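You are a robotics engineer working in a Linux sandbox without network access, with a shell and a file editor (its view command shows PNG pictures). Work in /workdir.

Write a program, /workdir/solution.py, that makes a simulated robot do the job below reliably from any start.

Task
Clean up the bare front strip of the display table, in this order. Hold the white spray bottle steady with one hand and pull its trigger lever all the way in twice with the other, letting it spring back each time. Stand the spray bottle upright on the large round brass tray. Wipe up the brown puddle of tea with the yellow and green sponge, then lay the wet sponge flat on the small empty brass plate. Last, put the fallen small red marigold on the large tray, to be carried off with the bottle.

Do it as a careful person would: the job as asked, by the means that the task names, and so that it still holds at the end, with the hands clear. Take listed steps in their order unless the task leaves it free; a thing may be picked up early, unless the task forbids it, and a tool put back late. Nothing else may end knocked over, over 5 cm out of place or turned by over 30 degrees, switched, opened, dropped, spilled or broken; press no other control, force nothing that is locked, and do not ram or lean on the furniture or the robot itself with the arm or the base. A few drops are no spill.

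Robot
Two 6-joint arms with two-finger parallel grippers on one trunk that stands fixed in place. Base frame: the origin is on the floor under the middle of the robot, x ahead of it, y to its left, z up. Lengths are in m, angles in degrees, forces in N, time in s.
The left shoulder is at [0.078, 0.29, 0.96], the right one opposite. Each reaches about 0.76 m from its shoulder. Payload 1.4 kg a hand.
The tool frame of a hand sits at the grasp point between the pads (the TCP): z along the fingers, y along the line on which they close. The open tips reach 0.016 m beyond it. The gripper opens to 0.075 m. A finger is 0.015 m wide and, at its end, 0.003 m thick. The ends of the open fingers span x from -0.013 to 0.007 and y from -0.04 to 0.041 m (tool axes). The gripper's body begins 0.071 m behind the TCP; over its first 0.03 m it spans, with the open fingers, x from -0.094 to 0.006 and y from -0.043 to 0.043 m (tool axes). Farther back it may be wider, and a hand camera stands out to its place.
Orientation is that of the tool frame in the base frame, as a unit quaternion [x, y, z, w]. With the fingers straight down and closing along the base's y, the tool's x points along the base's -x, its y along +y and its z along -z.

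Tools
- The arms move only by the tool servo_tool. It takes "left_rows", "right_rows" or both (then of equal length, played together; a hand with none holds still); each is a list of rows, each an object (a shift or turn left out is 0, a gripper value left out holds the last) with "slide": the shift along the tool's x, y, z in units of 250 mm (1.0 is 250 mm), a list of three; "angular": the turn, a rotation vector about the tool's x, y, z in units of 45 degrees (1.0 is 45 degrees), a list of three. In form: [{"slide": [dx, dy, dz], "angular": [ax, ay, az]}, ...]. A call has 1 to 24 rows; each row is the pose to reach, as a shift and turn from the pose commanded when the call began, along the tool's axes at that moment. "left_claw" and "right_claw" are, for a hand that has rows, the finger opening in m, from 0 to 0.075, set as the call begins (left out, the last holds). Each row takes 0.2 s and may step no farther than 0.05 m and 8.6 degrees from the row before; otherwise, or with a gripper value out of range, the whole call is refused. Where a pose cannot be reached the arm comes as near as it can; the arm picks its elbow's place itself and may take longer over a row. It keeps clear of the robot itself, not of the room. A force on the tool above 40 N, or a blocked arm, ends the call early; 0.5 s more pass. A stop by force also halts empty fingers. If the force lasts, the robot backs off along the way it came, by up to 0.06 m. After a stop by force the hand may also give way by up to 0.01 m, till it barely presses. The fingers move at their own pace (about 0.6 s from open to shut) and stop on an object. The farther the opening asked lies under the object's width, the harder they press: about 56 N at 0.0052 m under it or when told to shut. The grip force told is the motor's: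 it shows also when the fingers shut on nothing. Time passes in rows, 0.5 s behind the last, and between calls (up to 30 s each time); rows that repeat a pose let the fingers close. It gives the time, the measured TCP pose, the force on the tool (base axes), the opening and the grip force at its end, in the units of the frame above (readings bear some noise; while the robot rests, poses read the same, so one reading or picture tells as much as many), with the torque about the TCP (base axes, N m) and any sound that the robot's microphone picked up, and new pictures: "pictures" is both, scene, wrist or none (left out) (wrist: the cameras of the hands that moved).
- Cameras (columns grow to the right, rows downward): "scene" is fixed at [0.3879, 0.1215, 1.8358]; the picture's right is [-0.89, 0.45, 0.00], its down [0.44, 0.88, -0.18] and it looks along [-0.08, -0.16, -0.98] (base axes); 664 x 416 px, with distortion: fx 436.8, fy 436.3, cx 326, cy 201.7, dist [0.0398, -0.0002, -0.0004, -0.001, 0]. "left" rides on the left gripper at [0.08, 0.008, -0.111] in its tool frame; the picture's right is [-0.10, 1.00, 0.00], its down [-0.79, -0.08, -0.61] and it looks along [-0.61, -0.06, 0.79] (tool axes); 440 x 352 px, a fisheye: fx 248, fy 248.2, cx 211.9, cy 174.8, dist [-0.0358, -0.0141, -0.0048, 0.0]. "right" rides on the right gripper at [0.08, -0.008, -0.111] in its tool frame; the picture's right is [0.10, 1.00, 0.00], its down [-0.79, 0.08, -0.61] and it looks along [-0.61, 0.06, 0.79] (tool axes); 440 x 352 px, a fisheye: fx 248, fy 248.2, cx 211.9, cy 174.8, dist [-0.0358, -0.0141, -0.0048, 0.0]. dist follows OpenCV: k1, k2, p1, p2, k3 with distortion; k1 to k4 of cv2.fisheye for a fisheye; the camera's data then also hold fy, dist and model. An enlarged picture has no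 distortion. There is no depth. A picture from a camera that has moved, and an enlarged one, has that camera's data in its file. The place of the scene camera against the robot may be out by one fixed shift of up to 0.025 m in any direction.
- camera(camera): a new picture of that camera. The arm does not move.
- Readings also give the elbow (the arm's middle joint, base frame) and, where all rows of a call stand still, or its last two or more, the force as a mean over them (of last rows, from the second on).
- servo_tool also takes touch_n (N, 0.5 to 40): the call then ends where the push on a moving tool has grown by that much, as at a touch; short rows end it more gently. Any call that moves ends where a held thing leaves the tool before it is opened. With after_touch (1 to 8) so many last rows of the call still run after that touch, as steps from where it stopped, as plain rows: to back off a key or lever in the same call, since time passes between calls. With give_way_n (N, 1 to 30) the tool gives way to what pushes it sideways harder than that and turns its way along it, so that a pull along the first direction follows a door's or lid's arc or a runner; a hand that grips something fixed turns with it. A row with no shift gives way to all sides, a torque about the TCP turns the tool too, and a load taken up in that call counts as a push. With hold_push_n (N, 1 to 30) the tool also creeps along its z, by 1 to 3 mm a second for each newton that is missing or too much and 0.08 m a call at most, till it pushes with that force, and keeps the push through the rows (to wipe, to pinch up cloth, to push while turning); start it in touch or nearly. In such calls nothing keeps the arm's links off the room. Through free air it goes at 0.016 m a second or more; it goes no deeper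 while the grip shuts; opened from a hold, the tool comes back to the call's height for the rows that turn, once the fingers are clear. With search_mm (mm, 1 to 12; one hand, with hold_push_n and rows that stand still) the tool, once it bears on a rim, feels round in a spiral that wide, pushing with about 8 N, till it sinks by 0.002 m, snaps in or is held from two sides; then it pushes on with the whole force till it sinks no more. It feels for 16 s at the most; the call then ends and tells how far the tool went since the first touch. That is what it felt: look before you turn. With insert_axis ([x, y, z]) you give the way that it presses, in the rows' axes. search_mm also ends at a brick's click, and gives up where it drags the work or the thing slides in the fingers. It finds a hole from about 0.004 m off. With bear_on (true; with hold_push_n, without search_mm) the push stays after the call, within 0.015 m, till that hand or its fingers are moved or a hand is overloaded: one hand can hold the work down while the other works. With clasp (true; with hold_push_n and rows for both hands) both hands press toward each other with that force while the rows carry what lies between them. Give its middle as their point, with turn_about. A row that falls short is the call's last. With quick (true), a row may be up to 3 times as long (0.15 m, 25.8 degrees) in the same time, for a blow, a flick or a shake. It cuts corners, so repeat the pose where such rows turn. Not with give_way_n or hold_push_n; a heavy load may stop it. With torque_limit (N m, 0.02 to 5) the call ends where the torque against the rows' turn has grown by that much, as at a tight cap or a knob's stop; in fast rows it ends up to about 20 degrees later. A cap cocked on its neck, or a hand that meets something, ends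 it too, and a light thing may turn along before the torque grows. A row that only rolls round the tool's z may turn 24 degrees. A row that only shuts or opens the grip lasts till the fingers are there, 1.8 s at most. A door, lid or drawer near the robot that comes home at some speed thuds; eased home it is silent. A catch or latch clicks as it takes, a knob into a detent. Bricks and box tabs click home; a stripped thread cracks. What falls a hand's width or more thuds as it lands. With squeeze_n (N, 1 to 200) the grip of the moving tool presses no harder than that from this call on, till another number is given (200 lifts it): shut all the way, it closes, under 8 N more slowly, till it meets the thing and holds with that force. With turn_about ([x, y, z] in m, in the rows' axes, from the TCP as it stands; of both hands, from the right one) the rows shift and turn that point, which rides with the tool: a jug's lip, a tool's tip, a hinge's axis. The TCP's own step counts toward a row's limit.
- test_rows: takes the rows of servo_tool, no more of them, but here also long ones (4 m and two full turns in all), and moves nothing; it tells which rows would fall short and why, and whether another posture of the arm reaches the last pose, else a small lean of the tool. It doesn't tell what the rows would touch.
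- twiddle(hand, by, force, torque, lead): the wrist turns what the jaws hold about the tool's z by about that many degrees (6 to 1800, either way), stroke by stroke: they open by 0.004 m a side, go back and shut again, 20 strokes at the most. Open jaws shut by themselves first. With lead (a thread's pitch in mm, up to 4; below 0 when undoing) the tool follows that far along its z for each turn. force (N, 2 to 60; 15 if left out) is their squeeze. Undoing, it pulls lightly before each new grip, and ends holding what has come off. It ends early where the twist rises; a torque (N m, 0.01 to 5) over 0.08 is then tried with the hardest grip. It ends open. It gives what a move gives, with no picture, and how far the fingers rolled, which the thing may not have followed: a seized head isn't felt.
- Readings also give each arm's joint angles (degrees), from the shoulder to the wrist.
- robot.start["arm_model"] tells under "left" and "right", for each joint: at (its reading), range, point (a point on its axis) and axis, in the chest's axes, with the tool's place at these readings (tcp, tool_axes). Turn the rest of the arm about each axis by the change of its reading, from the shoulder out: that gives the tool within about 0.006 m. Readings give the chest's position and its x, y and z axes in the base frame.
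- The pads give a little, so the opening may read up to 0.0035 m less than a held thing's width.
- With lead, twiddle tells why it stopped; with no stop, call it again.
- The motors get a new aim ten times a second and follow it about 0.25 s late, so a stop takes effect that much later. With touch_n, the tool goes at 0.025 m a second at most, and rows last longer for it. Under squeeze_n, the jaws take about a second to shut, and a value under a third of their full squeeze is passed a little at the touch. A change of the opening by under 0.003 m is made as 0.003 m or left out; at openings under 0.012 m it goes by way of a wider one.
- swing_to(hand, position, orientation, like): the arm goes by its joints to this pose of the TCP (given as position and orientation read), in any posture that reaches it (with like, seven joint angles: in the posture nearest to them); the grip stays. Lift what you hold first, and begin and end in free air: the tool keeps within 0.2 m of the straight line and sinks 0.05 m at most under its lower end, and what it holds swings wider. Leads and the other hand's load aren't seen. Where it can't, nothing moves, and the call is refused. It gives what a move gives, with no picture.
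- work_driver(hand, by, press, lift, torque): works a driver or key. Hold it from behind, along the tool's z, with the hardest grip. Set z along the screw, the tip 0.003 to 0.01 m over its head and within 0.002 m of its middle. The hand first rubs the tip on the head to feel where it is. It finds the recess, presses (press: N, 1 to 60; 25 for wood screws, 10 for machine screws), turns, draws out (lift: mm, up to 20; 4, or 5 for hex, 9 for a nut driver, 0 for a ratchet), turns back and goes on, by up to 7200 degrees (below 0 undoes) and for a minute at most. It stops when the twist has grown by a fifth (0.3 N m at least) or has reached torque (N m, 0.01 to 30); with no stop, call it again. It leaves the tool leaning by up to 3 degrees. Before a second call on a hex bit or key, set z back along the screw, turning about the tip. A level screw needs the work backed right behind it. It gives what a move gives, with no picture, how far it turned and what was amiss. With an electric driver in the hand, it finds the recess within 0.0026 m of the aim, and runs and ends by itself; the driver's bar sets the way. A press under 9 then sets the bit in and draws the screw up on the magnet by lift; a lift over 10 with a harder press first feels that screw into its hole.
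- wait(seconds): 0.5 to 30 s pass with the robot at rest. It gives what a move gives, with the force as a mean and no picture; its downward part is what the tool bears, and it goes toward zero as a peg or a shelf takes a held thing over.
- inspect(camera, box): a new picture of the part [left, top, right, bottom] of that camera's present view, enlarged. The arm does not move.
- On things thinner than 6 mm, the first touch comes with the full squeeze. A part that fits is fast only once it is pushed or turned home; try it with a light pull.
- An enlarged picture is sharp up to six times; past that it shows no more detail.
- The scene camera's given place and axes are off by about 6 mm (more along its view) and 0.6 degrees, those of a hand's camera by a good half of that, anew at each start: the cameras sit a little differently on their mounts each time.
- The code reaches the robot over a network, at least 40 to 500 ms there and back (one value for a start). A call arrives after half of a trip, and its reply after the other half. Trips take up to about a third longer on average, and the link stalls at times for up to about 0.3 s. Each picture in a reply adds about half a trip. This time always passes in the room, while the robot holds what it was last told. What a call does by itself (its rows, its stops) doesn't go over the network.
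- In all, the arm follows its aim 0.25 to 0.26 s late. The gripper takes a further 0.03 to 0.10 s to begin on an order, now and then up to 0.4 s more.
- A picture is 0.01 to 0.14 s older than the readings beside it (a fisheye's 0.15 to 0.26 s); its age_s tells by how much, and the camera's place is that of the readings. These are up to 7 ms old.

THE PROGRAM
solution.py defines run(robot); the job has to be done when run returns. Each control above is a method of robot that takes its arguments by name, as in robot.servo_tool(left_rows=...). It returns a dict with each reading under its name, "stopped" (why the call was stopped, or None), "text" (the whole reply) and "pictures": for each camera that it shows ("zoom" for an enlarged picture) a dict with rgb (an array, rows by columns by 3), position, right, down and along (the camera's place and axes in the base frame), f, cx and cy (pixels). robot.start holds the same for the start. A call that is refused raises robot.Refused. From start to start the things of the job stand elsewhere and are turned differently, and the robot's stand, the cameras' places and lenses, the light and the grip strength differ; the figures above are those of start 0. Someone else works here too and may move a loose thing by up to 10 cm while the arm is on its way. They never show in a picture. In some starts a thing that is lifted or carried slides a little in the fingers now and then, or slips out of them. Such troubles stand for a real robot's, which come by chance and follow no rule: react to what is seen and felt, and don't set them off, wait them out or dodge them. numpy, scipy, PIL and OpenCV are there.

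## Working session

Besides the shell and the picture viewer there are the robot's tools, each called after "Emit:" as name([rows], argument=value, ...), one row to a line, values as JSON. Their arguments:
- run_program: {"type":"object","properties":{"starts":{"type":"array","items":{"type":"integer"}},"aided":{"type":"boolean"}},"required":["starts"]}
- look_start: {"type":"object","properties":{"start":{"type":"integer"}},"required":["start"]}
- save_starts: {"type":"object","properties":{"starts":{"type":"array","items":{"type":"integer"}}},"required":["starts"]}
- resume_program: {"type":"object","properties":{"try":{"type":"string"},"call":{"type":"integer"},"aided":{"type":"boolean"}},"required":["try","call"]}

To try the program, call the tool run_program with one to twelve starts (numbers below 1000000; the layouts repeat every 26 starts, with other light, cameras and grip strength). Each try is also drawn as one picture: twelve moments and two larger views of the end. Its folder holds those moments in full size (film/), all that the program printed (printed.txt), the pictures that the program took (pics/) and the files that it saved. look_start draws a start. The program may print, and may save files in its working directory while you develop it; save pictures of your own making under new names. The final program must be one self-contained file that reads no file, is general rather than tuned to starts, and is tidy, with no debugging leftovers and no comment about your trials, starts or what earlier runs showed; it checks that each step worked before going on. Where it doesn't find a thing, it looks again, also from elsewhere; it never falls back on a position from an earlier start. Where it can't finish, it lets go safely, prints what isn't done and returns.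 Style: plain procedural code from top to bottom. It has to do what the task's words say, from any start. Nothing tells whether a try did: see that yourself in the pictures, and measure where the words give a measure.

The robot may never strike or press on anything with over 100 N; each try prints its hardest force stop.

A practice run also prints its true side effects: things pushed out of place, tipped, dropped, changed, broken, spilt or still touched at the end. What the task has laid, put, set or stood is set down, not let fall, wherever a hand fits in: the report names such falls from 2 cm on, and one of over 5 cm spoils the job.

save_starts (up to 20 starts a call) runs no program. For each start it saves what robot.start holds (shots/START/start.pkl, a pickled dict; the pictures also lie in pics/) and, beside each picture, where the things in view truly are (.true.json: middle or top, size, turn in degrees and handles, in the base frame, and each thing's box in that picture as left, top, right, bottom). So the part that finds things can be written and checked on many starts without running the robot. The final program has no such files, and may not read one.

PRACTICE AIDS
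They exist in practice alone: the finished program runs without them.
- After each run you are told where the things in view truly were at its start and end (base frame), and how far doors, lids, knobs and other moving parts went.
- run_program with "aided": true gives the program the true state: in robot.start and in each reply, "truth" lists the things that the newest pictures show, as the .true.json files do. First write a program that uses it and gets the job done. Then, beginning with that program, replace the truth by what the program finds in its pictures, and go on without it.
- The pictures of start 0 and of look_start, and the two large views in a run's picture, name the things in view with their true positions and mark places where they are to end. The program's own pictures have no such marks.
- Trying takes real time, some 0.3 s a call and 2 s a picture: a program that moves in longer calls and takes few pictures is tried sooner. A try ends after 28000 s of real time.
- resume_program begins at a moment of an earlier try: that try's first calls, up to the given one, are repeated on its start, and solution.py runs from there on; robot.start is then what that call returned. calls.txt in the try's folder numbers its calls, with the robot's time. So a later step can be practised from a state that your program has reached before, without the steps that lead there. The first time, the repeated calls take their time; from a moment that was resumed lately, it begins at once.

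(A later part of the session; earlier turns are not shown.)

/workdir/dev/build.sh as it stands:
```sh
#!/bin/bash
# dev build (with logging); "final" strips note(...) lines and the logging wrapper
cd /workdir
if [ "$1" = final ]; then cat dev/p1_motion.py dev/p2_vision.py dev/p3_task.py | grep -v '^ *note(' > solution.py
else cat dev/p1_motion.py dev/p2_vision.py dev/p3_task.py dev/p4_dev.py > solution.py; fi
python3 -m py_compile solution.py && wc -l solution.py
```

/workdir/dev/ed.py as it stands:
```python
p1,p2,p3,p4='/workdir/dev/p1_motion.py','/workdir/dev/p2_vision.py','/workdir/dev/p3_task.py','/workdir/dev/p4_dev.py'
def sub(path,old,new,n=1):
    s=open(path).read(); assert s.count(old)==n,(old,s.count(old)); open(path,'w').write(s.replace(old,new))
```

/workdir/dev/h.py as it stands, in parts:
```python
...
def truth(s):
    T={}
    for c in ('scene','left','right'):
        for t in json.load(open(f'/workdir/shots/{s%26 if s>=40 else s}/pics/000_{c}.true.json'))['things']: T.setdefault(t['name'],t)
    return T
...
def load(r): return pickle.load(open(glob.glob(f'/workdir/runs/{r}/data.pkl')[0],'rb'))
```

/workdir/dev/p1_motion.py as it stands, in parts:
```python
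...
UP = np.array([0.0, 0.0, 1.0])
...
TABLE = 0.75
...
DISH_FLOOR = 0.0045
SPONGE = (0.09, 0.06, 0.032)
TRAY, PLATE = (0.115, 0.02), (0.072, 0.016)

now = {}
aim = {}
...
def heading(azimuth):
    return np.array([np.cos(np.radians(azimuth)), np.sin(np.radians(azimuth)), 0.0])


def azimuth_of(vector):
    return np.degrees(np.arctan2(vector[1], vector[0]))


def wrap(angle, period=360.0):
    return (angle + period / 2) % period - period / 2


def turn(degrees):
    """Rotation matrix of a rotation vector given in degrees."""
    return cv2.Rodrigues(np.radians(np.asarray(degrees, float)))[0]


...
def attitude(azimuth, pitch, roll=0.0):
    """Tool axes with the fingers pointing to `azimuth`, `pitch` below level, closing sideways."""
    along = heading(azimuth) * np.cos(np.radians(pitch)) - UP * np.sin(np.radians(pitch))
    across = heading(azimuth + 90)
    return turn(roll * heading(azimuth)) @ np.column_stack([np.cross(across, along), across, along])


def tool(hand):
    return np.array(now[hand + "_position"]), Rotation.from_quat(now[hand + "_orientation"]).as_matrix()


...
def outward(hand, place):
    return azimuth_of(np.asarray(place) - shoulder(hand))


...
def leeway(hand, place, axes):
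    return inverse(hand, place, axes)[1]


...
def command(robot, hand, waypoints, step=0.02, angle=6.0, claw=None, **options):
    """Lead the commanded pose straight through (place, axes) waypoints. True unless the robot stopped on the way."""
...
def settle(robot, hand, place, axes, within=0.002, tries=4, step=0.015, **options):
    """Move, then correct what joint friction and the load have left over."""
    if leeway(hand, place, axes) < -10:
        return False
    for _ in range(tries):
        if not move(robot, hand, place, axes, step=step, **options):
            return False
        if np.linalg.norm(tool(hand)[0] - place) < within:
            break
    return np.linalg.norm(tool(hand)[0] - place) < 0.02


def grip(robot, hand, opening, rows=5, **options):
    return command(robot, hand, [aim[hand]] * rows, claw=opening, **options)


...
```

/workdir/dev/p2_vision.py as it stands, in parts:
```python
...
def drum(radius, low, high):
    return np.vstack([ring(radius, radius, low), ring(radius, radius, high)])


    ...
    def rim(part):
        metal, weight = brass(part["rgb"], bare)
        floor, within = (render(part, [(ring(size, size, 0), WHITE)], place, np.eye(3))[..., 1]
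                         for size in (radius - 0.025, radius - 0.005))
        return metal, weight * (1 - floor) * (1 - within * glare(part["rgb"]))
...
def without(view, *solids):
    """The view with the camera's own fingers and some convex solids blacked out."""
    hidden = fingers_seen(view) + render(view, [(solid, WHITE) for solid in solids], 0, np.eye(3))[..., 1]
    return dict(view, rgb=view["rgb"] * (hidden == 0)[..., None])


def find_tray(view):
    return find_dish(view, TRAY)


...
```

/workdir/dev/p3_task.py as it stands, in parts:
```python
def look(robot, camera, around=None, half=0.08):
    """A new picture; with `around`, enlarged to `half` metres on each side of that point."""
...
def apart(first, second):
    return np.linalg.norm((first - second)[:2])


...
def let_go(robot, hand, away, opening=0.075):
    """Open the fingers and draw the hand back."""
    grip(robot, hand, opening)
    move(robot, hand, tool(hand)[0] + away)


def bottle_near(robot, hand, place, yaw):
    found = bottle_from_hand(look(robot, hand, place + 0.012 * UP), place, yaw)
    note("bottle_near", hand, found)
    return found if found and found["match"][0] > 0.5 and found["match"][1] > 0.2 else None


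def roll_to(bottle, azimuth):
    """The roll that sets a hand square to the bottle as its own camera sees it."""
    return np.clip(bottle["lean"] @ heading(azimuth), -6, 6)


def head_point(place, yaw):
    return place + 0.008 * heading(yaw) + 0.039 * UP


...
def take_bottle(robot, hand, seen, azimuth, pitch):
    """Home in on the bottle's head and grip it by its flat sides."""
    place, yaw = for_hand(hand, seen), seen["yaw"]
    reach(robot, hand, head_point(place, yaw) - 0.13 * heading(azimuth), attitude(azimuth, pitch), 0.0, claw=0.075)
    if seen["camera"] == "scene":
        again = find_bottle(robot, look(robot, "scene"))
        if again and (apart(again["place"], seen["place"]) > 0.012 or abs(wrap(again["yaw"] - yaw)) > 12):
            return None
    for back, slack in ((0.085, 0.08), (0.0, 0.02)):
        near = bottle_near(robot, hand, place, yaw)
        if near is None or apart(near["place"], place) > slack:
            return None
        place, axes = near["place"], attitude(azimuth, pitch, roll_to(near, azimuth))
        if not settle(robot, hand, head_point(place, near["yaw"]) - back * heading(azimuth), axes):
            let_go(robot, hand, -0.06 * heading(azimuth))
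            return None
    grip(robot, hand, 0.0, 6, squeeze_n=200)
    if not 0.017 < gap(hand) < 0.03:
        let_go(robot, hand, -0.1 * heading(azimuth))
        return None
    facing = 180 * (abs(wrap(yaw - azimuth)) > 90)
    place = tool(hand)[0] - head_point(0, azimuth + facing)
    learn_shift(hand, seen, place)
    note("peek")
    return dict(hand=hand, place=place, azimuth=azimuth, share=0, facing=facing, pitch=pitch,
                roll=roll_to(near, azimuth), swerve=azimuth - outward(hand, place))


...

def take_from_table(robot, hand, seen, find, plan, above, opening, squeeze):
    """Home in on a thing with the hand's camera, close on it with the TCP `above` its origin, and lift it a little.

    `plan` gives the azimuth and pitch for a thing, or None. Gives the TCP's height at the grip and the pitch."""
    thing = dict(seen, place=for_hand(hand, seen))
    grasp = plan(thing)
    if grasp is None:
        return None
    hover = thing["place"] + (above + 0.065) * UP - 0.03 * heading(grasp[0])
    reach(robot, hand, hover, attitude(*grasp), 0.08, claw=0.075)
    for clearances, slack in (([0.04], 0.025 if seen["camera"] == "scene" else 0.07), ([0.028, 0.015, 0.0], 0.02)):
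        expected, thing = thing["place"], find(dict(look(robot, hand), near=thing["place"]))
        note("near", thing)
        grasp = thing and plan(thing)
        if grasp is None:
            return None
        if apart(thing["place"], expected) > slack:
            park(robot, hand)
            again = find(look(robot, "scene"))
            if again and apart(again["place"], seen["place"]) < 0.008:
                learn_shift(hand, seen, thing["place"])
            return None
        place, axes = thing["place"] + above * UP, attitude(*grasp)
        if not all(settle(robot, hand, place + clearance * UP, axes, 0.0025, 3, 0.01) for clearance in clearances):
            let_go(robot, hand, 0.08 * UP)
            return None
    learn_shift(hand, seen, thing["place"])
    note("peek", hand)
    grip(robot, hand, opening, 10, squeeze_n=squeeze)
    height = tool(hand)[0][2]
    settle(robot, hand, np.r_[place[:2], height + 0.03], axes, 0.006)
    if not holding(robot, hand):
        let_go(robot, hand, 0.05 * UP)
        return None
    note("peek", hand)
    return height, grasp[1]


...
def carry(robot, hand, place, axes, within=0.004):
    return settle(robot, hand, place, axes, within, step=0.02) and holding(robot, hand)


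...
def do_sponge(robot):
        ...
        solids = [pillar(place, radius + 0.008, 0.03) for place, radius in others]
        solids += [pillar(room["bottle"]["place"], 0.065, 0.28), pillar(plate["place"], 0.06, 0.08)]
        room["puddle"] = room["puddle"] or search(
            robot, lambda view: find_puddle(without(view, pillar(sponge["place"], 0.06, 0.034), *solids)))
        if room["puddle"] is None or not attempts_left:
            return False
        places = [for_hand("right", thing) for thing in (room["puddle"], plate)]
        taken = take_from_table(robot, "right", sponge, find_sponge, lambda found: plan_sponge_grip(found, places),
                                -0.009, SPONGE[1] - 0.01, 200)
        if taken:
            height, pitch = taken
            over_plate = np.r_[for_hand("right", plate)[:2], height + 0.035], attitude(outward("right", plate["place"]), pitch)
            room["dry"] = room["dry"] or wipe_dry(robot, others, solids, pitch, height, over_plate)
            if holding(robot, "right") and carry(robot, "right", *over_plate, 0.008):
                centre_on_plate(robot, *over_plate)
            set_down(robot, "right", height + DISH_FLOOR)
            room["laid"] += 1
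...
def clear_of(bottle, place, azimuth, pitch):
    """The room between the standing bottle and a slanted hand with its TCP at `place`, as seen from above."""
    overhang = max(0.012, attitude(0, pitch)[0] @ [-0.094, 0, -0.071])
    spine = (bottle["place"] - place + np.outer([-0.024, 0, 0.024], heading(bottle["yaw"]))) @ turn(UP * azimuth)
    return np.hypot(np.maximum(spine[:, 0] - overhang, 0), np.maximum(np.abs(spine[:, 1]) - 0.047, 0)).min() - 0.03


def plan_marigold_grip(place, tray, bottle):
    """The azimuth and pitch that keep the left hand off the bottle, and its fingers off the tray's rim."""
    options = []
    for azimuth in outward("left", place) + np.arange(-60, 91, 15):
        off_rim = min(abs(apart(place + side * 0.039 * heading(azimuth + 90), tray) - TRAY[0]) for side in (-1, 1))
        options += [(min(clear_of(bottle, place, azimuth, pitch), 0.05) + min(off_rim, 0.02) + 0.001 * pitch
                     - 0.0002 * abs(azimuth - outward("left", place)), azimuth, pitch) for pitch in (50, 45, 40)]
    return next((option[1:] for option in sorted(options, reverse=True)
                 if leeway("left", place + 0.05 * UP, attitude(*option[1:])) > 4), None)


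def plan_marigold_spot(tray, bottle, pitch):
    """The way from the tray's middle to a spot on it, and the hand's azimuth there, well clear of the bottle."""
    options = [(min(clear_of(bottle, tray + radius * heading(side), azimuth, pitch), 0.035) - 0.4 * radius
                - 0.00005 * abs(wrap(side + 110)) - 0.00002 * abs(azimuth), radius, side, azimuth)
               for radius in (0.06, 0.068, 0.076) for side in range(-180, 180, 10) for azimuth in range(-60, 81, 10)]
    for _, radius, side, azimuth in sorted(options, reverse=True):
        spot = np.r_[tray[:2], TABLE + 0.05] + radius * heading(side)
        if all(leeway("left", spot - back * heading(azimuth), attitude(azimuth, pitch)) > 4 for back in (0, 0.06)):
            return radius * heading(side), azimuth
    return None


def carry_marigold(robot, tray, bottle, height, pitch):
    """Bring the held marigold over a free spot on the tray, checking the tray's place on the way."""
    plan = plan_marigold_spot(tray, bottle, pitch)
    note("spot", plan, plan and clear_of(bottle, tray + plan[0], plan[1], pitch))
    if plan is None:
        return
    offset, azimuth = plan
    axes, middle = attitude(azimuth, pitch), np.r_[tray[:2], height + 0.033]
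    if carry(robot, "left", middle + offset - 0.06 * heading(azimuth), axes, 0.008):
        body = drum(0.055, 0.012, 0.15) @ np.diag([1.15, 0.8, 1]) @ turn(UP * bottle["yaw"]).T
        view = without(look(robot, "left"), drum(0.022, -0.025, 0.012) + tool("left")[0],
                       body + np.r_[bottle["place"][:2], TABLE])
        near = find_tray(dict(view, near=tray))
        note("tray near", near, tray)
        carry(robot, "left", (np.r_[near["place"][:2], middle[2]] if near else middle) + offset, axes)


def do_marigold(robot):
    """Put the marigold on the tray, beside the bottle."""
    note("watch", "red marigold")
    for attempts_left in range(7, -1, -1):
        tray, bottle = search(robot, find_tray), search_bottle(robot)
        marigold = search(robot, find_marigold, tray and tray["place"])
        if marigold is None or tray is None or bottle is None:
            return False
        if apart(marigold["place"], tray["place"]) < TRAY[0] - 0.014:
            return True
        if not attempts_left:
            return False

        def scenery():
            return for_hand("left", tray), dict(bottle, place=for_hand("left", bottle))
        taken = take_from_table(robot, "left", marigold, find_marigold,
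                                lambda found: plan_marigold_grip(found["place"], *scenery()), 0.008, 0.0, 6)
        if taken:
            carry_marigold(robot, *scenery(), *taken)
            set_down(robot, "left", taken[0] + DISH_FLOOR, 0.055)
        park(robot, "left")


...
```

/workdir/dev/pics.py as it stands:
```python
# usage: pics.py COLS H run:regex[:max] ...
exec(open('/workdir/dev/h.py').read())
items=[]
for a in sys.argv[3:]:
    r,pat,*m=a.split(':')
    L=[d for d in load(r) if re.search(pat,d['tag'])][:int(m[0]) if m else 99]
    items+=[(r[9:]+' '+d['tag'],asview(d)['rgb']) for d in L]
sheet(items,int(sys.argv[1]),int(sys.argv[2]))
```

```bash
cd /workdir && python3 - <<'EOF'
import re,glob,numpy as np
rows=[]
for f in glob.glob('runs/02[12]*/log.txt')+glob.glob('runs/01[78]*/log.txt'):
    L=open(f).read().splitlines()
    for k,l in enumerate(L):
        m=re.match(r'(\d+) settle<(\S+) (\w) n\d+ at .*? err \[(.*?)\] sag \[(.*?)\]',l)
        if m:
            last=not (k+1<len(L) and 'settle<'+m[2] in L[k+1])
            rows.append((f[5:17],m[1],m[2],np.linalg.norm([float(x) for x in m[5].split()]),last,np.linalg.norm([float(x) for x in m[4].split()])))
for who in set(r[2] for r in rows):
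    s=np.array([r[3] for r in rows if r[2]==who]);e=np.array([r[5] for r in rows if r[2]==who and r[4]])
    print(who,len(s),'sag',np.percentile(s,[50,90,99,100]).round(),'final err',np.percentile(e,[50,90,99,100]).round(1))
print([(r[0],r[1],r[2],round(r[3])) for r in rows if r[3]>22])
EOF
grep -n "bottle_near left" -h runs/02[12]*/log.txt | grep -o "lean=\[[^]]*\]" | tr '\n' ' '; python3 dev/pics.py 4 300 '022_start115:inspect left bottle_near:2' '022_start115:camera left bottle_near:2' '022_start118:camera left take_from|camera left take_from_table:4'
```

```text
pull_trigger 200 sag [ 5.  9. 16. 19.] final err [1.3 2.9 4.7 5. ]
carry 322 sag [   5.  615. 1184. 1187.] final err [ 2.3  5.5  9.7 18.9]
<genexpr> 209 sag [ 7. 12. 33. 61.] final err [ 1.8  3.4  8.5 13.8]
take_bottle 149 sag [ 7. 12. 14. 15.] final err [ 1.4  3.9  9.9 10.4]
set_down 78 sag [   6.   12. 1179. 1180.] final err [ 1.2  2.9 10.8 14.1]
take_from_table 179 sag [ 7. 12. 16. 17.] final err [1.5 3.7 5.5 5.8]
[('022_start118', '153', '<genexpr>', 33), ('022_start118', '154', '<genexpr>', 48), ('022_start118', '155', '<genexpr>', 61), ('022_start118', '181', '<genexpr>', 26), ('022_start118', '182', '<genexpr>', 31), ('021_start109', '143', '<genexpr>', 22), ('017_start106', '97', 'carry', 201), ('017_start106', '98', 'carry', 313), ('017_start106', '99', 'carry', 314), ('017_start106', '100', 'carry', 314), ('017_start106', '101', 'carry', 313), ('017_start106', '102', 'carry', 313), ('017_start106', '103', 'carry', 312), ('017_start106', '104', 'carry', 312), ('017_start106', '105', 'carry', 311), ('017_start106', '106', 'carry', 310), ('017_start106', '107', 'carry', 311), ('017_start106', '108', 'carry', 311), ('017_start106', '109', 'carry', 310), ('017_start106', '110', 'carry', 310), ('017_start106',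 '111', 'carry', 311), ('017_start106', '112', 'carry', 311), ('017_start106', '113', 'carry', 616), ('017_start106', '114', 'carry', 616), ('017_start106', '115', 'carry', 615), ('017_start106', '116', 'carry', 615), ('017_start106', '117', 'carry', 614), ('017_start106', '118', 'carry', 613), ('017_start106', '119', 'carry', 614), ('017_start106', '120', 'carry', 615), ('017_start106', '121', 'carry', 613), ('017_start106', '122', 'carry', 613), ('017_start106', '123', 'carry', 610), ('017_start106', '124', 'carry', 610), ('017_start106', '125', 'carry', 606), ('017_start106', '126', 'carry', 606), ('017_start106', '127', 'carry', 606), ('017_start106', '128', 'carry', 605), ('017_start106', '129', 'carry', 901), ('017_start106', '130', 'carry', 900), ('017_start106', '131', 'carry', 900), ('017_start106', '132', 'carry', 899), ('017_start106', '133', 'carry', 899), ('017_start106', '134', 'carry', 899), ('017_start106', '135', 'carry', 899), ('017_start106', '136', 'carry', 898), ('017_start106', '137', 'carry', 898), ('017_start106', '138', 'carry', 898), ('017_start106', '139', 'carry', 898), ('017_start106', '140', 'carry', 897), ('017_start106', '141', 'carry', 897), ('017_start106', '142', 'carry', 896), ('017_start106', '143', 'carry', 896), ('017_start106', '144', 'carry', 1187), ('017_start106', '145', 'carry', 1186), ('017_start106', '146', 'carry', 1185), ('017_start106', '147', 'carry', 1184), ('017_start106', '148', 'carry', 1184), ('017_start106', '149', 'carry', 1184), ('017_start106', '150', 'carry', 1183), ('017_start106', '151', 'carry', 1183), ('017_start106', '152', 'carry', 1183), ('017_start106', '153', 'carry', 1183), ('017_start106', '154', 'carry', 1183), ('017_start106', '155', 'carry', 1182), ('017_start106', '156', 'carry', 1182), ('017_start106',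 '157', 'carry', 1182), ('017_start106', '158', 'carry', 1182), ('017_start106', '159', 'set_down', 1178), ('017_start106', '160', 'set_down', 1180)]
lean=[ 4.5 -3.5] lean=[ 4.8 -3.1] lean=[11.   3.7] lean=[4.5 2.5] lean=[-1.5 -1.6] lean=[-1.9 -1.2] lean=[4.2 0.9] lean=[4.7 1.1] lean=[-1.1  7.1] lean=[-1.3  6.2] lean=[-0.4 -2. ] lean=[ 0.4 -2.1] lean=[7.4 2.5] lean=[6.6 2.4] lean=[-6.2 -2.5] lean=[ -9.3 -12. ] lean=[-6.8 -2.2] lean=[ -9.6 -12.4] lean=[-6.5 -1.2] lean=[ -9.4 -12.9] lean=[-6.5 -1.7] lean=[ -9.4 -13.3] lean=[-6.8 -4.2] lean=[ -9.  -10.8] lean=[ 5.9 -4. ] lean=[ 5.3 -0.3] lean=[4.1 0.7] lean=[ 4.1 -0.1] lean=[ 0.  -2.1] lean=[ 0.  -1.8] lean=[ 1.6 -1.7] lean=[ 2.1 -3.1] lean=[-3.4  0.3] lean=[-3.4  0. ] lean=[9.8 6.6] lean=[5.7 4.2] lean=[2.1 9.3] lean=[2.6 5.5] 
```

View /workdir/dev/v.png

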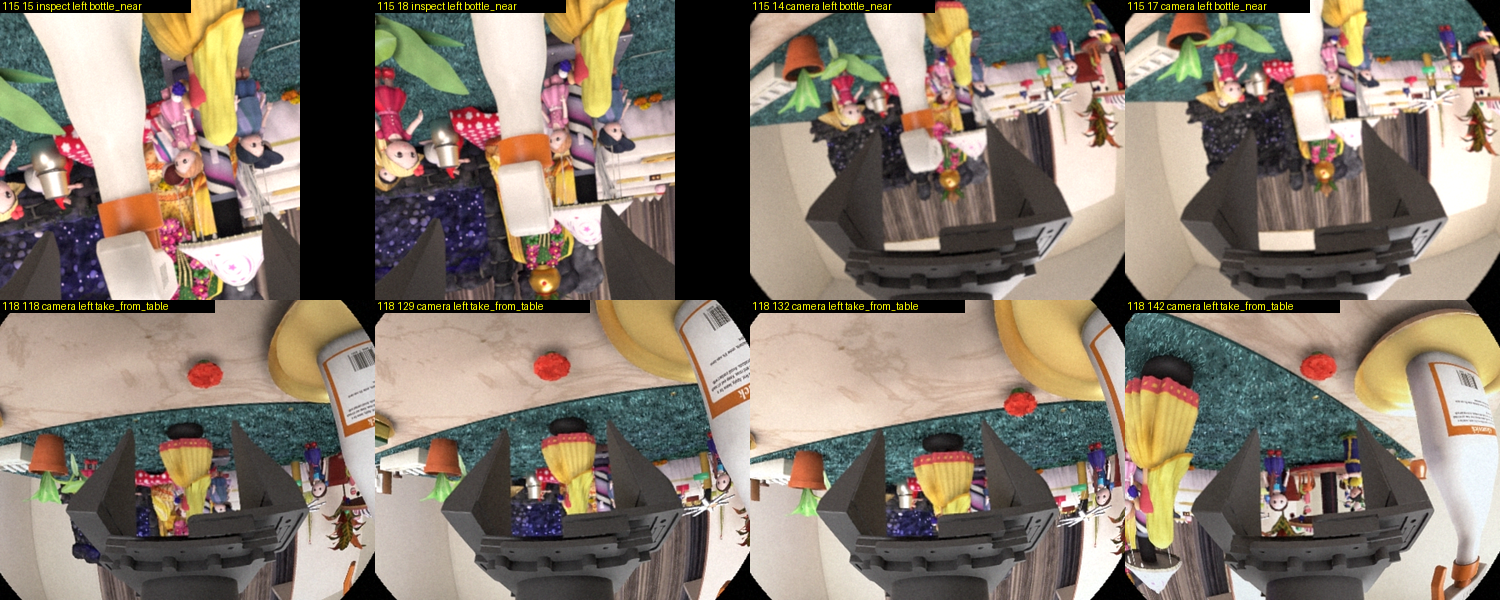

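```bash
cd /workdir && python3 - <<'EOF'
exec(open('/workdir/dev/ed.py').read())
sub(p1,'''    """Move, then correct what joint friction and the load have left over."""''','''    """Move, then correct what joint friction and the load have left over; ease off where something is in the way."""''')
sub(p1,'''        if np.linalg.norm(tool(hand)[0] - place) < within:
            break
''','''        if np.linalg.norm(tool(hand)[0] - place) < within:
            break
        if np.linalg.norm(tool(hand)[0] - aim[hand][0]) > 0.025:
            command(robot, hand, [((aim[hand][0] + 2 * tool(hand)[0]) / 3, aim[hand][1])])
            break
''')
sub(p3,'''    for back, slack in ((0.085, 0.08), (0.0, 0.02)):
        near = bottle_near(robot, hand, place, yaw)
        if near is None or apart(near["place"], place) > slack:
            return None
        place, axes = near["place"], attitude(azimuth, pitch, roll_to(near, azimuth))
        if not settle(robot, hand, head_point(place, near["yaw"]) - back * heading(azimuth), axes):
            let_go(robot, hand, -0.06 * heading(azimuth))
            return None
''','''    for slack, agreed in ((0.08, 0), (0.035, 0.015), (0.03, 0.015), (0.02, 0.02)):
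        near = bottle_near(robot, hand, place, yaw)
        if near is None or apart(near["place"], place) > slack:
            return None
        back = 0.085 * (apart(near["place"], place) > agreed)
        place, axes = near["place"], attitude(azimuth, pitch, roll_to(near, azimuth))
        if not settle(robot, hand, head_point(place, near["yaw"]) - back * heading(azimuth), axes):
            let_go(robot, hand, -0.06 * heading(azimuth))
            return None
        if not back:
            break
''')
sub(p3,'''def take_from_table(robot, hand, seen, find, plan, above, opening, squeeze):
    """Home in on a thing with the hand's camera, close on it with the TCP `above` its origin, and lift it a little.
''','''def take_from_table(robot, hand, seen, find, plan, above, wide, shut, squeeze):
    """Home in on a thing, close from `wide` to `shut` with the TCP `above` its origin, and lift it a little.
''')
sub(p3,'attitude(*grasp), 0.08, claw=0.075)','attitude(*grasp), 0.08, claw=wide)')
sub(p3,'''            let_go(robot, hand, 0.08 * UP)
            return None
    learn_shift''','''            let_go(robot, hand, 0.08 * UP, wide)
            return None
    learn_shift''')
sub(p3,'grip(robot, hand, opening, 10, squeeze_n=squeeze)','grip(robot, hand, shut, 10, squeeze_n=squeeze)')
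sub(p3,'''        let_go(robot, hand, 0.05 * UP)
        return None
    note("peek", hand)''','''        let_go(robot, hand, 0.05 * UP, wide)
        return None
    note("peek", hand)''')
sub(p3,'-0.009, SPONGE[1] - 0.01, 200)','above=-0.009, wide=0.075, shut=SPONGE[1] - 0.01, squeeze=200)')
sub(p3,'''        taken = take_from_table(robot, "left", marigold, find_marigold,
                                lambda found: plan_marigold_grip(found["place"], *scenery()), 0.008, 0.0, 6)
''','''        taken = take_from_table(robot, "left", marigold, find_marigold,
                                lambda found: plan_marigold_grip(found["place"], *scenery()),
                                above=0.008, wide=MARIGOLD_GAP, shut=0.0, squeeze=6)
''')
sub(p3,'taken[0] + DISH_FLOOR, 0.055)','taken[0] + DISH_FLOOR, MARIGOLD_GAP)')
sub(p1,'TRAY, PLATE =','MARIGOLD_GAP = 0.056\nTRAY, PLATE =')
s=open(p3).read()
i=s.index('def plan_marigold_grip(');j=s.index('def do_marigold(')
s=s[:i]+'''def plan_marigold_grip(place, tray, bottle):
    """The azimuth and pitch that keep the left hand off the bottle, and its fingers off the tray's rim."""
    options = []
    for azimuth in outward("left", place) + np.arange(-60, 121, 10):
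        fingers = [place + side * (MARIGOLD_GAP / 2 + 0.004) * heading(azimuth + 90) for side in (-1, 1)]
        off_rim = min(abs(apart(finger, tray) - TRAY[0]) for finger in fingers)
        options += [(min(clear_of(bottle, place, azimuth, pitch), 0.04) + 2 * min(off_rim, 0.025) + 0.001 * pitch
                     - 0.0002 * abs(azimuth - outward("left", place)), azimuth, pitch) for pitch in (50, 45, 40)]
    return next((option[1:] for option in sorted(options, reverse=True)
                 if leeway("left", place + 0.05 * UP, attitude(*option[1:])) > 4), None)


def route_is_free(stops, bottle, pitch):
    """Whether the left hand reaches all (place, azimuth) stops and passes the bottle on the way between them."""
    needed = min(0.025, clear_of(bottle, *stops[0], pitch), clear_of(bottle, *stops[-1], pitch)) - 0.003
    return (all(clear_of(bottle, start + (end - start) * part, first + (last - first) * part, pitch) > needed
                for (start, first), (end, last) in zip(stops, stops[1:]) for part in np.linspace(0.05, 1, 20))
            and all(leeway("left", np.r_[place[:2], TABLE + 0.05], attitude(azimuth, pitch)) > 4
                    for place, azimuth in stops[1:]))


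def plan_marigold_route(tray, bottle, pitch):
    """Stops that lead the left hand, round the bottle's front if need be, to a roomy spot on the tray."""
    options = [(min(clear_of(bottle, tray + radius * heading(side), azimuth, pitch), 0.035) - 0.4 * radius
                - 0.0001 * abs(wrap(side + 110)) - 0.00002 * abs(azimuth), radius, side, azimuth)
               for radius in (0.06, 0.068, 0.076) for side in range(-180, 180, 10) for azimuth in range(-60, 81, 10)]
    place, axes = tool("left")
    for _, radius, side, azimuth in sorted(options, reverse=True)[:400]:
        spot = tray + radius * heading(side)
        detour = [bottle["place"] + 0.125 * heading(bearing) for bearing in (-110, -150, 170, 130)]
        for count in range(5):
            stops = [(stop, azimuth) for stop in (*detour[:count], spot - 0.06 * heading(azimuth), spot)]
            if route_is_free([(place, azimuth_of(axes[:, 2])), *stops], bottle, pitch):
                return stops
    return None


def carry_marigold(robot, tray, bottle, height, pitch):
    """Bring the held marigold over a free spot on the tray, checking the tray's place on the way."""
    stops = plan_marigold_route(tray, bottle, pitch)
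    note("route", stops, stops and clear_of(bottle, *stops[-1], pitch))
    if stops is None:
        return
    (spot, azimuth), height = stops[-1], height + 0.033
    axes = attitude(azimuth, pitch)
    if all(carry(robot, "left", np.r_[place[:2], height], axes, 0.008) for place, _ in stops[:-1]):
        body = drum(0.055, 0.012, 0.15) @ np.diag([1.15, 0.8, 1]) @ turn(UP * bottle["yaw"]).T
        view = without(look(robot, "left"), drum(0.022, -0.025, 0.012) + tool("left")[0],
                       body + np.r_[bottle["place"][:2], TABLE])
        near = find_tray(dict(view, near=tray))
        note("tray near", near, tray)
        carry(robot, "left", np.r_[(spot + (near["place"] - tray if near else 0))[:2], height], axes)


'''+s[j:]
open(p3,'w').write(s)
EOF
cat > dev/t19.py <<'EOF'
# marigold routes over random bottle offsets
exec(open('/workdir/dev/h.py').read()+open('/workdir/dev/p3_task.py').read())
def note(*a): pass
S=pickle.load(open('/workdir/shots/0/start.pkl','rb'));now.update(S)
rng=np.random.default_rng(1);im=[]
for s in range(24):
    T=truth(s);tray=np.array(T['large brass tray']['centre']);m=np.array(T['red marigold']['centre'])
    az=outward('left',tray)-30
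    b=dict(place=tray+np.r_[rng.normal(0,.012),rng.uniform(-.035,.02),.2],yaw=az+180*(s%2))
    g=plan_marigold_grip(m,tray,b)
    now['left_position']=m+[0,0,.04];now['left_orientation']=Rotation.from_matrix(attitude(*g)).as_quat()
    t=time.time();st=plan_marigold_route(tray,b,g[1]);t=time.time()-t
    print(s,np.int32((b['place']-tray)[:2]*1000),'grip',round(g[0]),g[1],st and (len(st),np.int32((st[-1][0]-tray)[:2]*1000),st[-1][1],round(clear_of(b,*st[-1],g[1]),3),round(min(p[0] for p,_ in st)-tray[0],3)),round(t,2))
EOF
python3 dev/t19.py
```

```text
0 [ 4 17] grip -34 50 (2, array([-48, -58], dtype=int32), 50, np.float64(0.035), np.float64(-0.087)) 0.17
1 [ 3 17] grip -25 50 (2, array([-25, -71], dtype=int32), 70, np.float64(0.036), np.float64(-0.047)) 0.17
2 [ 10 -11] grip -24 50 (2, array([-48, -58], dtype=int32), 50, np.float64(0.016), np.float64(-0.087)) 0.16
3 [ -6 -12] grip -28 50 (2, array([-37, -65], dtype=int32), 60, np.float64(0.005), np.float64(-0.068)) 0.17
4 [  4 -33] grip -19 50 (5, array([-65,  38], dtype=int32), -50, np.float64(0.02), np.float64(-0.119)) 0.27
5 [ 0 -5] grip -27 50 (2, array([-25, -71], dtype=int32), 70, np.float64(0.013), np.float64(-0.047)) 0.17
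6 [-8  8] grip -21 50 (2, array([-37, -65], dtype=int32), 60, np.float64(0.022), np.float64(-0.068)) 0.18
7 [ -5 -10] grip -19 50 (2, array([-25, -71], dtype=int32), 70, np.float64(0.007), np.float64(-0.047)) 0.17
8 [  0 -12] grip -25 50 (2, array([-48, -58], dtype=int32), 50, np.float64(0.008), np.float64(-0.087)) 0.18
9 [ -9 -20] grip -27 50 (6, array([25, 71], dtype=int32), -30, np.float64(0.02), np.float64(-0.132)) 0.24
10 [  0 -19] grip -33 50 (2, array([-48, -58], dtype=int32), 50, np.float64(0.003), np.float64(-0.087)) 0.17
11 [15 18] grip -20 50 (2, array([-23, -63], dtype=int32), 70, np.float64(0.033), np.float64(-0.044)) 0.17
12 [-32   4] grip -33 50 (2, array([-25, -71], dtype=int32), 70, np.float64(0.006), np.float64(-0.047)) 0.31
13 [ -2 -19] grip -33 50 (6, array([37, 65], dtype=int32), -30, np.float64(0.017), np.float64(-0.125)) 0.22
14 [ 2 18] grip -32 50 (2, array([-48, -58], dtype=int32), 50, np.float64(0.033), np.float64(-0.087)) 0.17
15 [ -1 -28] grip -27 50 (6, array([13, 74], dtype=int32), -10, np.float64(0.023), np.float64(-0.125)) 0.3
16 [-13   7] grip -26 50 (2, array([-37, -65], dtype=int32), 60, np.float64(0.019), np.float64(-0.068)) 0.17
17 [24 15] grip -30 50 (2, array([-23, -63], dtype=int32), 60, np.float64(0.035), np.float64(-0.053)) 0.16
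18 [ 7 -5] grip -29 50 (2, array([-48, -58], dtype=int32), 50, np.float64(0.019), np.float64(-0.087)) 0.18
19 [-19 -31] grip -27 50 (6, array([ 0, 68], dtype=int32), -20, np.float64(0.022), np.float64(-0.143)) 0.73
20 [ 1 11] grip -26 50 (2, array([-37, -65], dtype=int32), 60, np.float64(0.029), np.float64(-0.068)) 0.17
21 [ -8 -20] grip -2 50 (6, array([37, 65], dtype=int32), -40, np.float64(0.019), np.float64(-0.131)) 0.23
22 [-11  -6] grip -24 50 (2, array([-25, -71], dtype=int32), 70, np.float64(0.009), np.float64(-0.047)) 0.14
23 [1 6] grip -27 50 (2, array([-25, -71], dtype=int32), 70, np.float64(0.024), np.float64(-0.047)) 0.17
```

```bash
cd /workdir && python3 - <<'EOF'
exec(open('/workdir/dev/ed.py').read())
sub(p3,'''    options = [(min(clear_of(bottle, tray + radius * heading(side), azimuth, pitch), 0.035) - 0.4 * radius
                - 0.0001 * abs(wrap(side + 110)) - 0.00002 * abs(azimuth), radius, side, azimuth)
''','''    options = [(np.interp(clear_of(bottle, tray + radius * heading(side), azimuth, pitch), [-1, 0.012, 0.035], [-3, 0.036, 0.06])
                - 0.4 * radius - 0.0001 * abs(wrap(side + 110)) - 0.00002 * abs(azimuth), radius, side, azimuth)
''')
EOF
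dev/build.sh
```

```text
1349 solution.py
```

Emit:
run_program(starts=[115,122,123,124,125,126,127,128,129], aided=true)

```text
start 115: the program ran to its end; ended at 240 s after 208 calls; force stops 0; side effects: none; picture: runs/023_start115/film.png
truly, at the start (base frame, m): spray bottle middle [0.583, -0.057, 0.885], turned -178.0 degrees; spray bottle trigger middle [0.62, -0.055, 0.975], turned to -0.0 degrees (shut 0.0, open 20.0); large brass tray middle [0.494, 0.349, 0.76], turned -172.0 degrees; sponge middle [0.455, -0.109, 0.766]; empty brass plate middle [0.478, -0.334, 0.758], turned 114.0 degrees; red marigold middle [0.537, 0.125, 0.762], turned 38.0 degrees
truly, at the end (base frame, m): spray bottle middle [0.533, 0.325, 0.889], turned 157.0 degrees; large brass tray middle [0.494, 0.349, 0.76], turned -172.0 degrees; sponge middle [0.48, -0.336, 0.77]; empty brass plate middle [0.478, -0.334, 0.758], turned 114.0 degrees; red marigold middle [0.408, 0.342, 0.766], turned 52.0 degrees
truly, parts that move: spray bottle trigger turns from 0 (shut) to 20 (open) degrees: -0 at the start, -0 to 20 on the way, -0 at the end; rose-frocked doll rider turns from -70 (shut) to 70 (open) degrees: -0 at the start, -0 to -0 on the way, -0 at the end; blue-frocked doll rider turns from -70 (shut) to 70 (open) degrees: -0 at the start, -0 to -0 on the way, -0 at the end; canopy tassel turns from -60 (shut) to 60 (open) degrees: 0 at the start, 0 to 0 on the way, 0 at the end; canopy tassel turns from -60 (shut) to 60 (open) degrees: 0 at the start, 0 to 0 on the way, 0 at the end; swing switch turns from 0 (shut) to 24 (open) degrees: -0 at the start, -0 to -0 on the way, -0 at the end; canopy tassel turns from -60 (shut) to 60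 (open) degrees: 0 at the start, 0 to 0 on the way, 0 at the end; umbrella ride canopy turns from 0 (shut) to 360 (open) degrees: -0 at the start, -0 to -0 on the way, -0 at the end
The whole job is done.

start 122: the program ran to its end; ended at 190 s after 160 calls; force stops 0; side effects: none; picture: runs/023_start122/film.png
truly, at the start (base frame, m): spray bottle middle [0.576, -0.085, 0.885], turned -22.0 degrees; spray bottle trigger middle [0.542, -0.072, 0.975], turned to -0.0 degrees (shut 0.0, open 20.0); large brass tray middle [0.49, 0.208, 0.76], turned 83.0 degrees; sponge middle [0.405, -0.168, 0.766]; empty brass plate middle [0.499, -0.36, 0.758], turned -151.0 degrees; red marigold middle [0.609, 0.0, 0.762], turned -111.0 degrees
truly, at the end (base frame, m): spray bottle middle [0.5, 0.234, 0.889], turned -41.0 degrees; large brass tray middle [0.49, 0.208, 0.76], turned 83.0 degrees; sponge middle [0.505, -0.36, 0.77]; empty brass plate middle [0.499, -0.36, 0.758], turned -151.0 degrees; red marigold middle [0.463, 0.143, 0.766], turned -33.0 degrees
truly, parts that move: spray bottle trigger turns from 0 (shut) to 20 (open) degrees: -0 at the start, -0 to 20 on the way, -0 at the end; canopy tassel turns from -60 (shut) to 60 (open) degrees: 0 at the start, 0 to 0 on the way, 0 at the end; canopy tassel turns from -60 (shut) to 60 (open) degrees: 0 at the start, 0 to 0 on the way, 0 at the end; rose-frocked doll rider turns from -70 (shut) to 70 (open) degrees: -0 at the start, -0 to -0 on the way, -0 at the end; blue-frocked doll rider turns from -70 (shut) to 70 (open) degrees: -0 at the start, -0 to -0 on the way, -0 at the end; umbrella ride canopy turns from 0 (shut) to 360 (open) degrees: -0 at the start, -0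 to -0 on the way, -0 at the end; canopy tassel turns from -60 (shut) to 60 (open) degrees: 0 at the start, 0 to 0 on the way, 0 at the end; floral-frocked doll rider turns from -70 (shut) to 70 (open) degrees: -0 at the start, -0 to -0 on the way, -0 at the end
The whole job is done.

start 123: the program ran to its end; ended at 207 s after 160 calls; force stops 0; side effects: none; picture: runs/023_start123/film.png
truly, at the start (base frame, m): spray bottle middle [0.53, -0.043, 0.885], turned -96.0 degrees; spray bottle trigger middle [0.534, -0.006, 0.975], turned to -0.0 degrees (shut 0.0, open 20.0); large brass tray middle [0.444, 0.339, 0.76], turned 3.0 degrees; sponge middle [0.337, -0.084, 0.766]; empty brass plate middle [0.424, -0.258, 0.758], turned 142.0 degrees; red marigold middle [0.491, 0.076, 0.762], turned -175.0 degrees; carousel switch middle [0.674, -0.429, 0.802], turned to -0.0 degrees (shut 0.0, open 24.0); lights switch middle [0.675, -0.476, 0.802], turned to 24.0 degrees (shut 0.0, open 24.0); umbrella switch middle [0.674, -0.382, 0.802], turned to -0.0 degrees (shut 0.0, open 24.0)
truly, at the end (base frame, m): spray bottle middle [0.446, 0.349, 0.889], turned -19.0 degrees; large brass tray middle [0.444, 0.339, 0.76], turned 3.0 degrees; sponge middle [0.432, -0.259, 0.77]; empty brass plate middle [0.424, -0.258, 0.758], turned 142.0 degrees; red marigold middle [0.419, 0.265, 0.766], turned -78.0 degrees
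truly, parts that move: spray bottle trigger turns from 0 (shut) to 20 (open) degrees: -0 at the start, -0 to 20 on the way, -0 at the end; carousel switch turns from 0 (shut) to 24 (open) degrees: -0 at the start, -0 to -0 on the way, -0 at the end; lights switch turns from 0 (shut) to 24 (open) degrees: 24 at the start, 24 to 24 on the way, 24 at the end; umbrella switch turns from 0 (shut) to 24 (open) degrees: -0 at the start, -0 to -0 on the way, -0 at the end; blue-frocked doll rider turns from -70 (shut) to 70 (open) degrees: -0 at the start, -0 to -0 on the way, -0 at the end; rose-frocked doll rider turns from -70 (shut) to 70 (open) degrees: -0 at the start, -0 to -0 on the way, -0 at the end; umbrella ride canopy turns from 0 (shut) to 360 (open) degrees: -0 at the start, -0 to -0 on the way, -0 at the end; black-hatted doll rider turns from -70 (shut) to 70 (open) degrees: 0 at the start, 0 to 0 on the way, 0 at the end
The whole job is done.

start 124: the program ran to its end; ended at 250 s after 196 calls; force stops 0; side effects: none; picture: runs/023_start124/film.png
truly, at the start (base frame, m): spray bottle middle [0.551, -0.076, 0.885], turned 69.0 degrees; spray bottle trigger middle [0.538, -0.111, 0.975], turned to -0.0 degrees (shut 0.0, open 20.0); large brass tray middle [0.487, 0.266, 0.76], turned 174.0 degrees; sponge middle [0.402, -0.11, 0.766]; empty brass plate middle [0.501, -0.312, 0.758], turned 133.0 degrees; red marigold middle [0.539, 0.062, 0.762], turned -37.0 degrees
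truly, at the end (base frame, m): spray bottle middle [0.491, 0.291, 0.889], turned -30.0 degrees; spray bottle trigger middle [0.46, 0.31, 0.979], turned to -0.0 degrees (shut 0.0, open 20.0); large brass tray middle [0.487, 0.266, 0.76], turned 174.0 degrees; sponge middle [0.502, -0.312, 0.77]; empty brass plate middle [0.501, -0.312, 0.758], turned 133.0 degrees; red marigold middle [0.457, 0.21, 0.766], turned 39.0 degrees
truly, parts that move: spray bottle trigger turns from 0 (shut) to 20 (open) degrees: -0 at the start, -0 to 20 on the way, -0 at the end; swing switch turns from 0 (shut) to 24 (open) degrees: -0 at the start, -0 to -0 on the way, -0 at the end; umbrella switch turns from 0 (shut) to 24 (open) degrees: -0 at the start, -0 to -0 on the way, -0 at the end; carousel switch turns from 0 (shut) to 24 (open) degrees: -0 at the start, -0 to -0 on the way, -0 at the end; rose-frocked doll rider turns from -70 (shut) to 70 (open) degrees: -0 at the start, -0 to -0 on the way, -0 at the end; blue-frocked doll rider turns from -70 (shut) to 70 (open) degrees: -0 at the start, -0 to -0 on the way, -0 at the end; umbrella ride canopy turns from 0 (shut) to 360 (open) degrees: -0 at the start, -0 to -0 on the way, -0 at the end; canopy tassel turns from -60 (shut) to 60 (open) degrees: 0 at the start, 0 to 0 on the way, 0 at the end
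The whole job is done.

start 125: the program ran to its end; ended at 195 s after 153 calls; force stops 0; side effects: none; picture: runs/023_start125/film.png
truly, at the start (base frame, m): spray bottle middle [0.601, -0.005, 0.885], turned 102.0 degrees; large brass tray middle [0.462, 0.255, 0.76], turned -94.0 degrees; sponge middle [0.41, -0.266, 0.766]; empty brass plate middle [0.569, -0.297, 0.758], turned 103.0 degrees; red marigold middle [0.561, 0.101, 0.762], turned -80.0 degrees
truly, at the end (base frame, m): spray bottle middle [0.463, 0.255, 0.889], turned 143.0 degrees; spray bottle trigger middle [0.492, 0.233, 0.979], turned to -0.0 degrees (shut 0.0, open 20.0); large brass tray middle [0.462, 0.255, 0.76], turned -94.0 degrees; sponge middle [0.568, -0.298, 0.77]; empty brass plate middle [0.57, -0.297, 0.758], turned 103.0 degrees; red marigold middle [0.42, 0.179, 0.766], turned -19.0 degrees
truly, parts that move: spray bottle trigger turns from 0 (shut) to 20 (open) degrees: -0 at the start, -0 to 20 on the way, -0 at the end; blue-frocked doll rider turns from -70 (shut) to 70 (open) degrees: -0 at the start, -0 to -0 on the way, -0 at the end; rose-frocked doll rider turns from -70 (shut) to 70 (open) degrees: -0 at the start, -0 to -0 on the way, -0 at the end; purple-frocked doll's right arm turns from 0 (shut) to 130 (open) degrees: 2 at the start, 2 to 2 on the way, 2 at the end; umbrella ride canopy turns from 0 (shut) to 360 (open) degrees: -0 at the start, -0 to -0 on the way, -0 at the end; black-hatted doll rider turns from -70 (shut) to 70 (open) degrees: 0 at the start, 0 to 0 on the way, 0 at the end; floral-frocked doll rider turns from -70 (shut) to 70 (open) degrees: -0 at the start, -0 to -0 on the way, -0 at the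 end; grey-frocked doll rider turns from -70 (shut) to 70 (open) degrees: -0 at the start, -0 to -0 on the way, -0 at the end
The whole job is done.

start 126: the program ran to its end; ended at 201 s after 165 calls; force stops 0; side effects: none; picture: runs/023_start126/film.png
truly, at the start (base frame, m): spray bottle middle [0.526, -0.011, 0.885], turned 120.0 degrees; spray bottle trigger middle [0.544, -0.043, 0.975], turned to -0.0 degrees (shut 0.0, open 20.0); large brass tray middle [0.456, 0.369, 0.76], turned 176.0 degrees; sponge middle [0.377, -0.024, 0.766]; empty brass plate middle [0.506, -0.198, 0.758], turned 114.0 degrees; red marigold middle [0.524, 0.098, 0.762], turned -130.0 degrees; carousel switch middle [0.674, -0.429, 0.802], turned to -0.0 degrees (shut 0.0, open 24.0); umbrella switch middle [0.674, -0.382, 0.802], turned to -0.0 degrees (shut 0.0, open 24.0); lights switch middle [0.675, -0.476, 0.802], turned to 24.0 degrees (shut 0.0, open 24.0); swing switch middle [0.674, -0.335, 0.802], turned to -0.0 degrees (shut 0.0, open 24.0)
truly, at the end (base frame, m): spray bottle middle [0.458, 0.376, 0.889], turned 161.0 degrees; spray bottle trigger middle [0.493, 0.364, 0.979], turned to -0.0 degrees (shut 0.0, open 20.0); large brass tray middle [0.457, 0.369, 0.76], turned 176.0 degrees; sponge middle [0.507, -0.197, 0.77]; empty brass plate middle [0.506, -0.198, 0.758], turned 114.0 degrees; red marigold middle [0.428, 0.294, 0.766], turned -38.0 degrees
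truly, parts that move: spray bottle trigger turns from 0 (shut) to 20 (open) degrees: -0 at the start, -0 to 20 on the way, -0 at the end; carousel switch turns from 0 (shut) to 24 (open) degrees: -0 at the start, -0 to -0 on the way, -0 at the end; umbrella switch turns from 0 (shut) to 24 (open) degrees: -0 at the start, -0 to -0 on the way, -0 at the end; lights switch turns from 0 (shut) to 24 (open) degrees: 24 at the start, 24 to 24 on the way, 24 at the end; swing switch turns from 0 (shut) to 24 (open) degrees: -0 at the start, -0 to -0 on the way, -0 at the end; blue-frocked doll rider turns from -70 (shut) to 70 (open) degrees: -0 at the start, -0 to -0 on the way, -0 at the end; rose-frocked doll rider turns from -70 (shut) to 70 (open) degrees: -0 at the start, -0 to -0 on the way, -0 at the end; umbrella ride canopy turns from 0 (shut) to 360 (open) degrees: -0 at the start, -0 to -0 on the way, -0 at the end
The whole job is done.

start 127: the program ran to its end; ended at 209 s after 165 calls; force stops 0; side effects: none; picture: runs/023_start127/film.png
truly, at the start (base frame, m): spray bottle middle [0.5, -0.038, 0.885], turned -90.0 degrees; spray bottle trigger middle [0.5, -0.001, 0.975], turned to -0.0 degrees (shut 0.0, open 20.0); large brass tray middle [0.432, 0.326, 0.76], turned -141.0 degrees; sponge middle [0.385, -0.043, 0.766]; empty brass plate middle [0.416, -0.26, 0.758], turned -18.0 degrees; red marigold middle [0.563, 0.04, 0.762], turned -111.0 degrees; carousel switch middle [0.674, -0.429, 0.802], turned to -0.0 degrees (shut 0.0, open 24.0); umbrella switch middle [0.674, -0.382, 0.802], turned to -0.0 degrees (shut 0.0, open 24.0); lights switch middle [0.675, -0.476, 0.802], turned to 24.0 degrees (shut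 0.0, open 24.0)
truly, at the end (base frame, m): spray bottle middle [0.424, 0.334, 0.889], turned -28.0 degrees; spray bottle trigger middle [0.392, 0.352, 0.979], turned to -0.0 degrees (shut 0.0, open 20.0); large brass tray middle [0.432, 0.326, 0.76], turned -141.0 degrees; sponge middle [0.418, -0.26, 0.77]; empty brass plate middle [0.416, -0.26, 0.758], turned -18.0 degrees; red marigold middle [0.393, 0.251, 0.766], turned -23.0 degrees
truly, parts that move: spray bottle trigger turns from 0 (shut) to 20 (open) degrees: -0 at the start, -0 to 20 on the way, -0 at the end; carousel switch turns from 0 (shut) to 24 (open) degrees: -0 at the start, -0 to -0 on the way, -0 at the end; umbrella switch turns from 0 (shut) to 24 (open) degrees: -0 at the start, -0 to -0 on the way, -0 at the end; lights switch turns from 0 (shut) to 24 (open) degrees: 24 at the start, 24 to 24 on the way, 24 at the end; blue-frocked doll rider turns from -70 (shut) to 70 (open) degrees: -0 at the start, -0 to -0 on the way, -0 at the end; rose-frocked doll rider turns from -70 (shut) to 70 (open) degrees: -0 at the start, -0 to -0 on the way, -0 at the end; umbrella ride canopy turns from 0 (shut) to 360 (open) degrees: -0 at the start, -0 to -0 on the way, -0 at the end; swing switch turns from 0 (shut) to 24 (open) degrees: -0 at the start, -0 to -0 on the way, -0 at the end
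The whole job is done.

start 128: the program ran to its end; ended at 270 s after 220 calls; force stops 0; side effects: none; picture: runs/023_start128/film.png
truly, at the start (base frame, m): spray bottle middle [0.596, -0.125, 0.885], turned 17.0 degrees; spray bottle trigger middle [0.56, -0.135, 0.975], turned to -0.0 degrees (shut 0.0, open 20.0); large brass tray middle [0.494, 0.254, 0.76], turned 91.0 degrees; sponge middle [0.44, -0.096, 0.766]; empty brass plate middle [0.475, -0.286, 0.758], turned -41.0 degrees; red marigold middle [0.65, 0.013, 0.762], turned -105.0 degrees
truly, at the end (base frame, m): spray bottle middle [0.498, 0.265, 0.889], turned -34.0 degrees; spray bottle trigger middle [0.468, 0.286, 0.979], turned to -0.0 degrees (shut 0.0, open 20.0); large brass tray middle [0.494, 0.254, 0.76], turned 91.0 degrees; sponge middle [0.481, -0.287, 0.77]; empty brass plate middle [0.475, -0.286, 0.758], turned -41.0 degrees; red marigold middle [0.473, 0.177, 0.766], turned -17.0 degrees
truly, parts that move: spray bottle trigger turns from 0 (shut) to 20 (open) degrees: -0 at the start, -0 to 20 on the way, -0 at the end; swing switch turns from 0 (shut) to 24 (open) degrees: -0 at the start, -0 to -0 on the way, -0 at the end; umbrella switch turns from 0 (shut) to 24 (open) degrees: -0 at the start, -0 to -0 on the way, -0 at the end; canopy tassel turns from -60 (shut) to 60 (open) degrees: 0 at the start, 0 to 0 on the way, 0 at the end; rose-frocked doll rider turns from -70 (shut) to 70 (open) degrees: -0 at the start, -0 to -0 on the way, -0 at the end; blonde doll's right arm turns from 0 (shut) to 130 (open) degrees: 61.5 at the start, 61.5 to 61.5 on the way, 61.5 at the end; blonde doll's left arm turns from 0 (shut) to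 130 (open) degrees: 6 at the start, 6 to 6 on the way, 6 at the end; canopy tassel turns from -60 (shut) to 60 (open) degrees: 0 at the start, 0 to 0 on the way, 0 at the end
The whole job is done.

start 129: the program ran to its end; ended at 224 s after 186 calls; force stops 0; side effects: none; picture: runs/023_start129/film.png
truly, at the start (base frame, m): spray bottle middle [0.578, -0.109, 0.885], turned -160.0 degrees; spray bottle trigger middle [0.613, -0.097, 0.975], turned to -0.0 degrees (shut 0.0, open 20.0); large brass tray middle [0.475, 0.253, 0.76], turned -64.0 degrees; sponge middle [0.406, -0.076, 0.766]; empty brass plate middle [0.553, -0.313, 0.758], turned 35.0 degrees; red marigold middle [0.563, 0.007, 0.762], turned 142.0 degrees
truly, at the end (base frame, m): spray bottle middle [0.486, 0.265, 0.889], turned 145.0 degrees; spray bottle trigger middle [0.516, 0.244, 0.979], turned to -0.0 degrees (shut 0.0, open 20.0); large brass tray middle [0.475, 0.253, 0.76], turned -65.0 degrees; sponge middle [0.554, -0.315, 0.77]; empty brass plate middle [0.553, -0.313, 0.758], turned 35.0 degrees; red marigold middle [0.45, 0.183, 0.766], turned -136.0 degrees
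truly, parts that move: spray bottle trigger turns from 0 (shut) to 20 (open) degrees: -0 at the start, -0 to 20 on the way, -0 at the end; swing switch turns from 0 (shut) to 24 (open) degrees: -0 at the start, -0 to -0 on the way, -0 at the end; umbrella switch turns from 0 (shut) to 24 (open) degrees: -0 at the start, -0 to -0 on the way, -0 at the end; canopy tassel turns from -60 (shut) to 60 (open) degrees: 0 at the start, 0 to 0 on the way, 0 at the end; rose-frocked doll rider turns from -70 (shut) to 70 (open) degrees: -0 at the start, -0 to -0 on the way, -0 at the end; canopy tassel turns from -60 (shut) to 60 (open) degrees: 0 at the start, 0 to 0 on the way, 0 at the end; canopy tassel turns from -60 (shut) to 60 (open) degrees: 0 at the start, 0 to 0 on the way, 0 at the end; blue-frocked doll rider turns from -70 (shut) to 70 (open) degrees: -0 at the start, -0 to -0 on the way, -0 at the end
The whole job is done.
```

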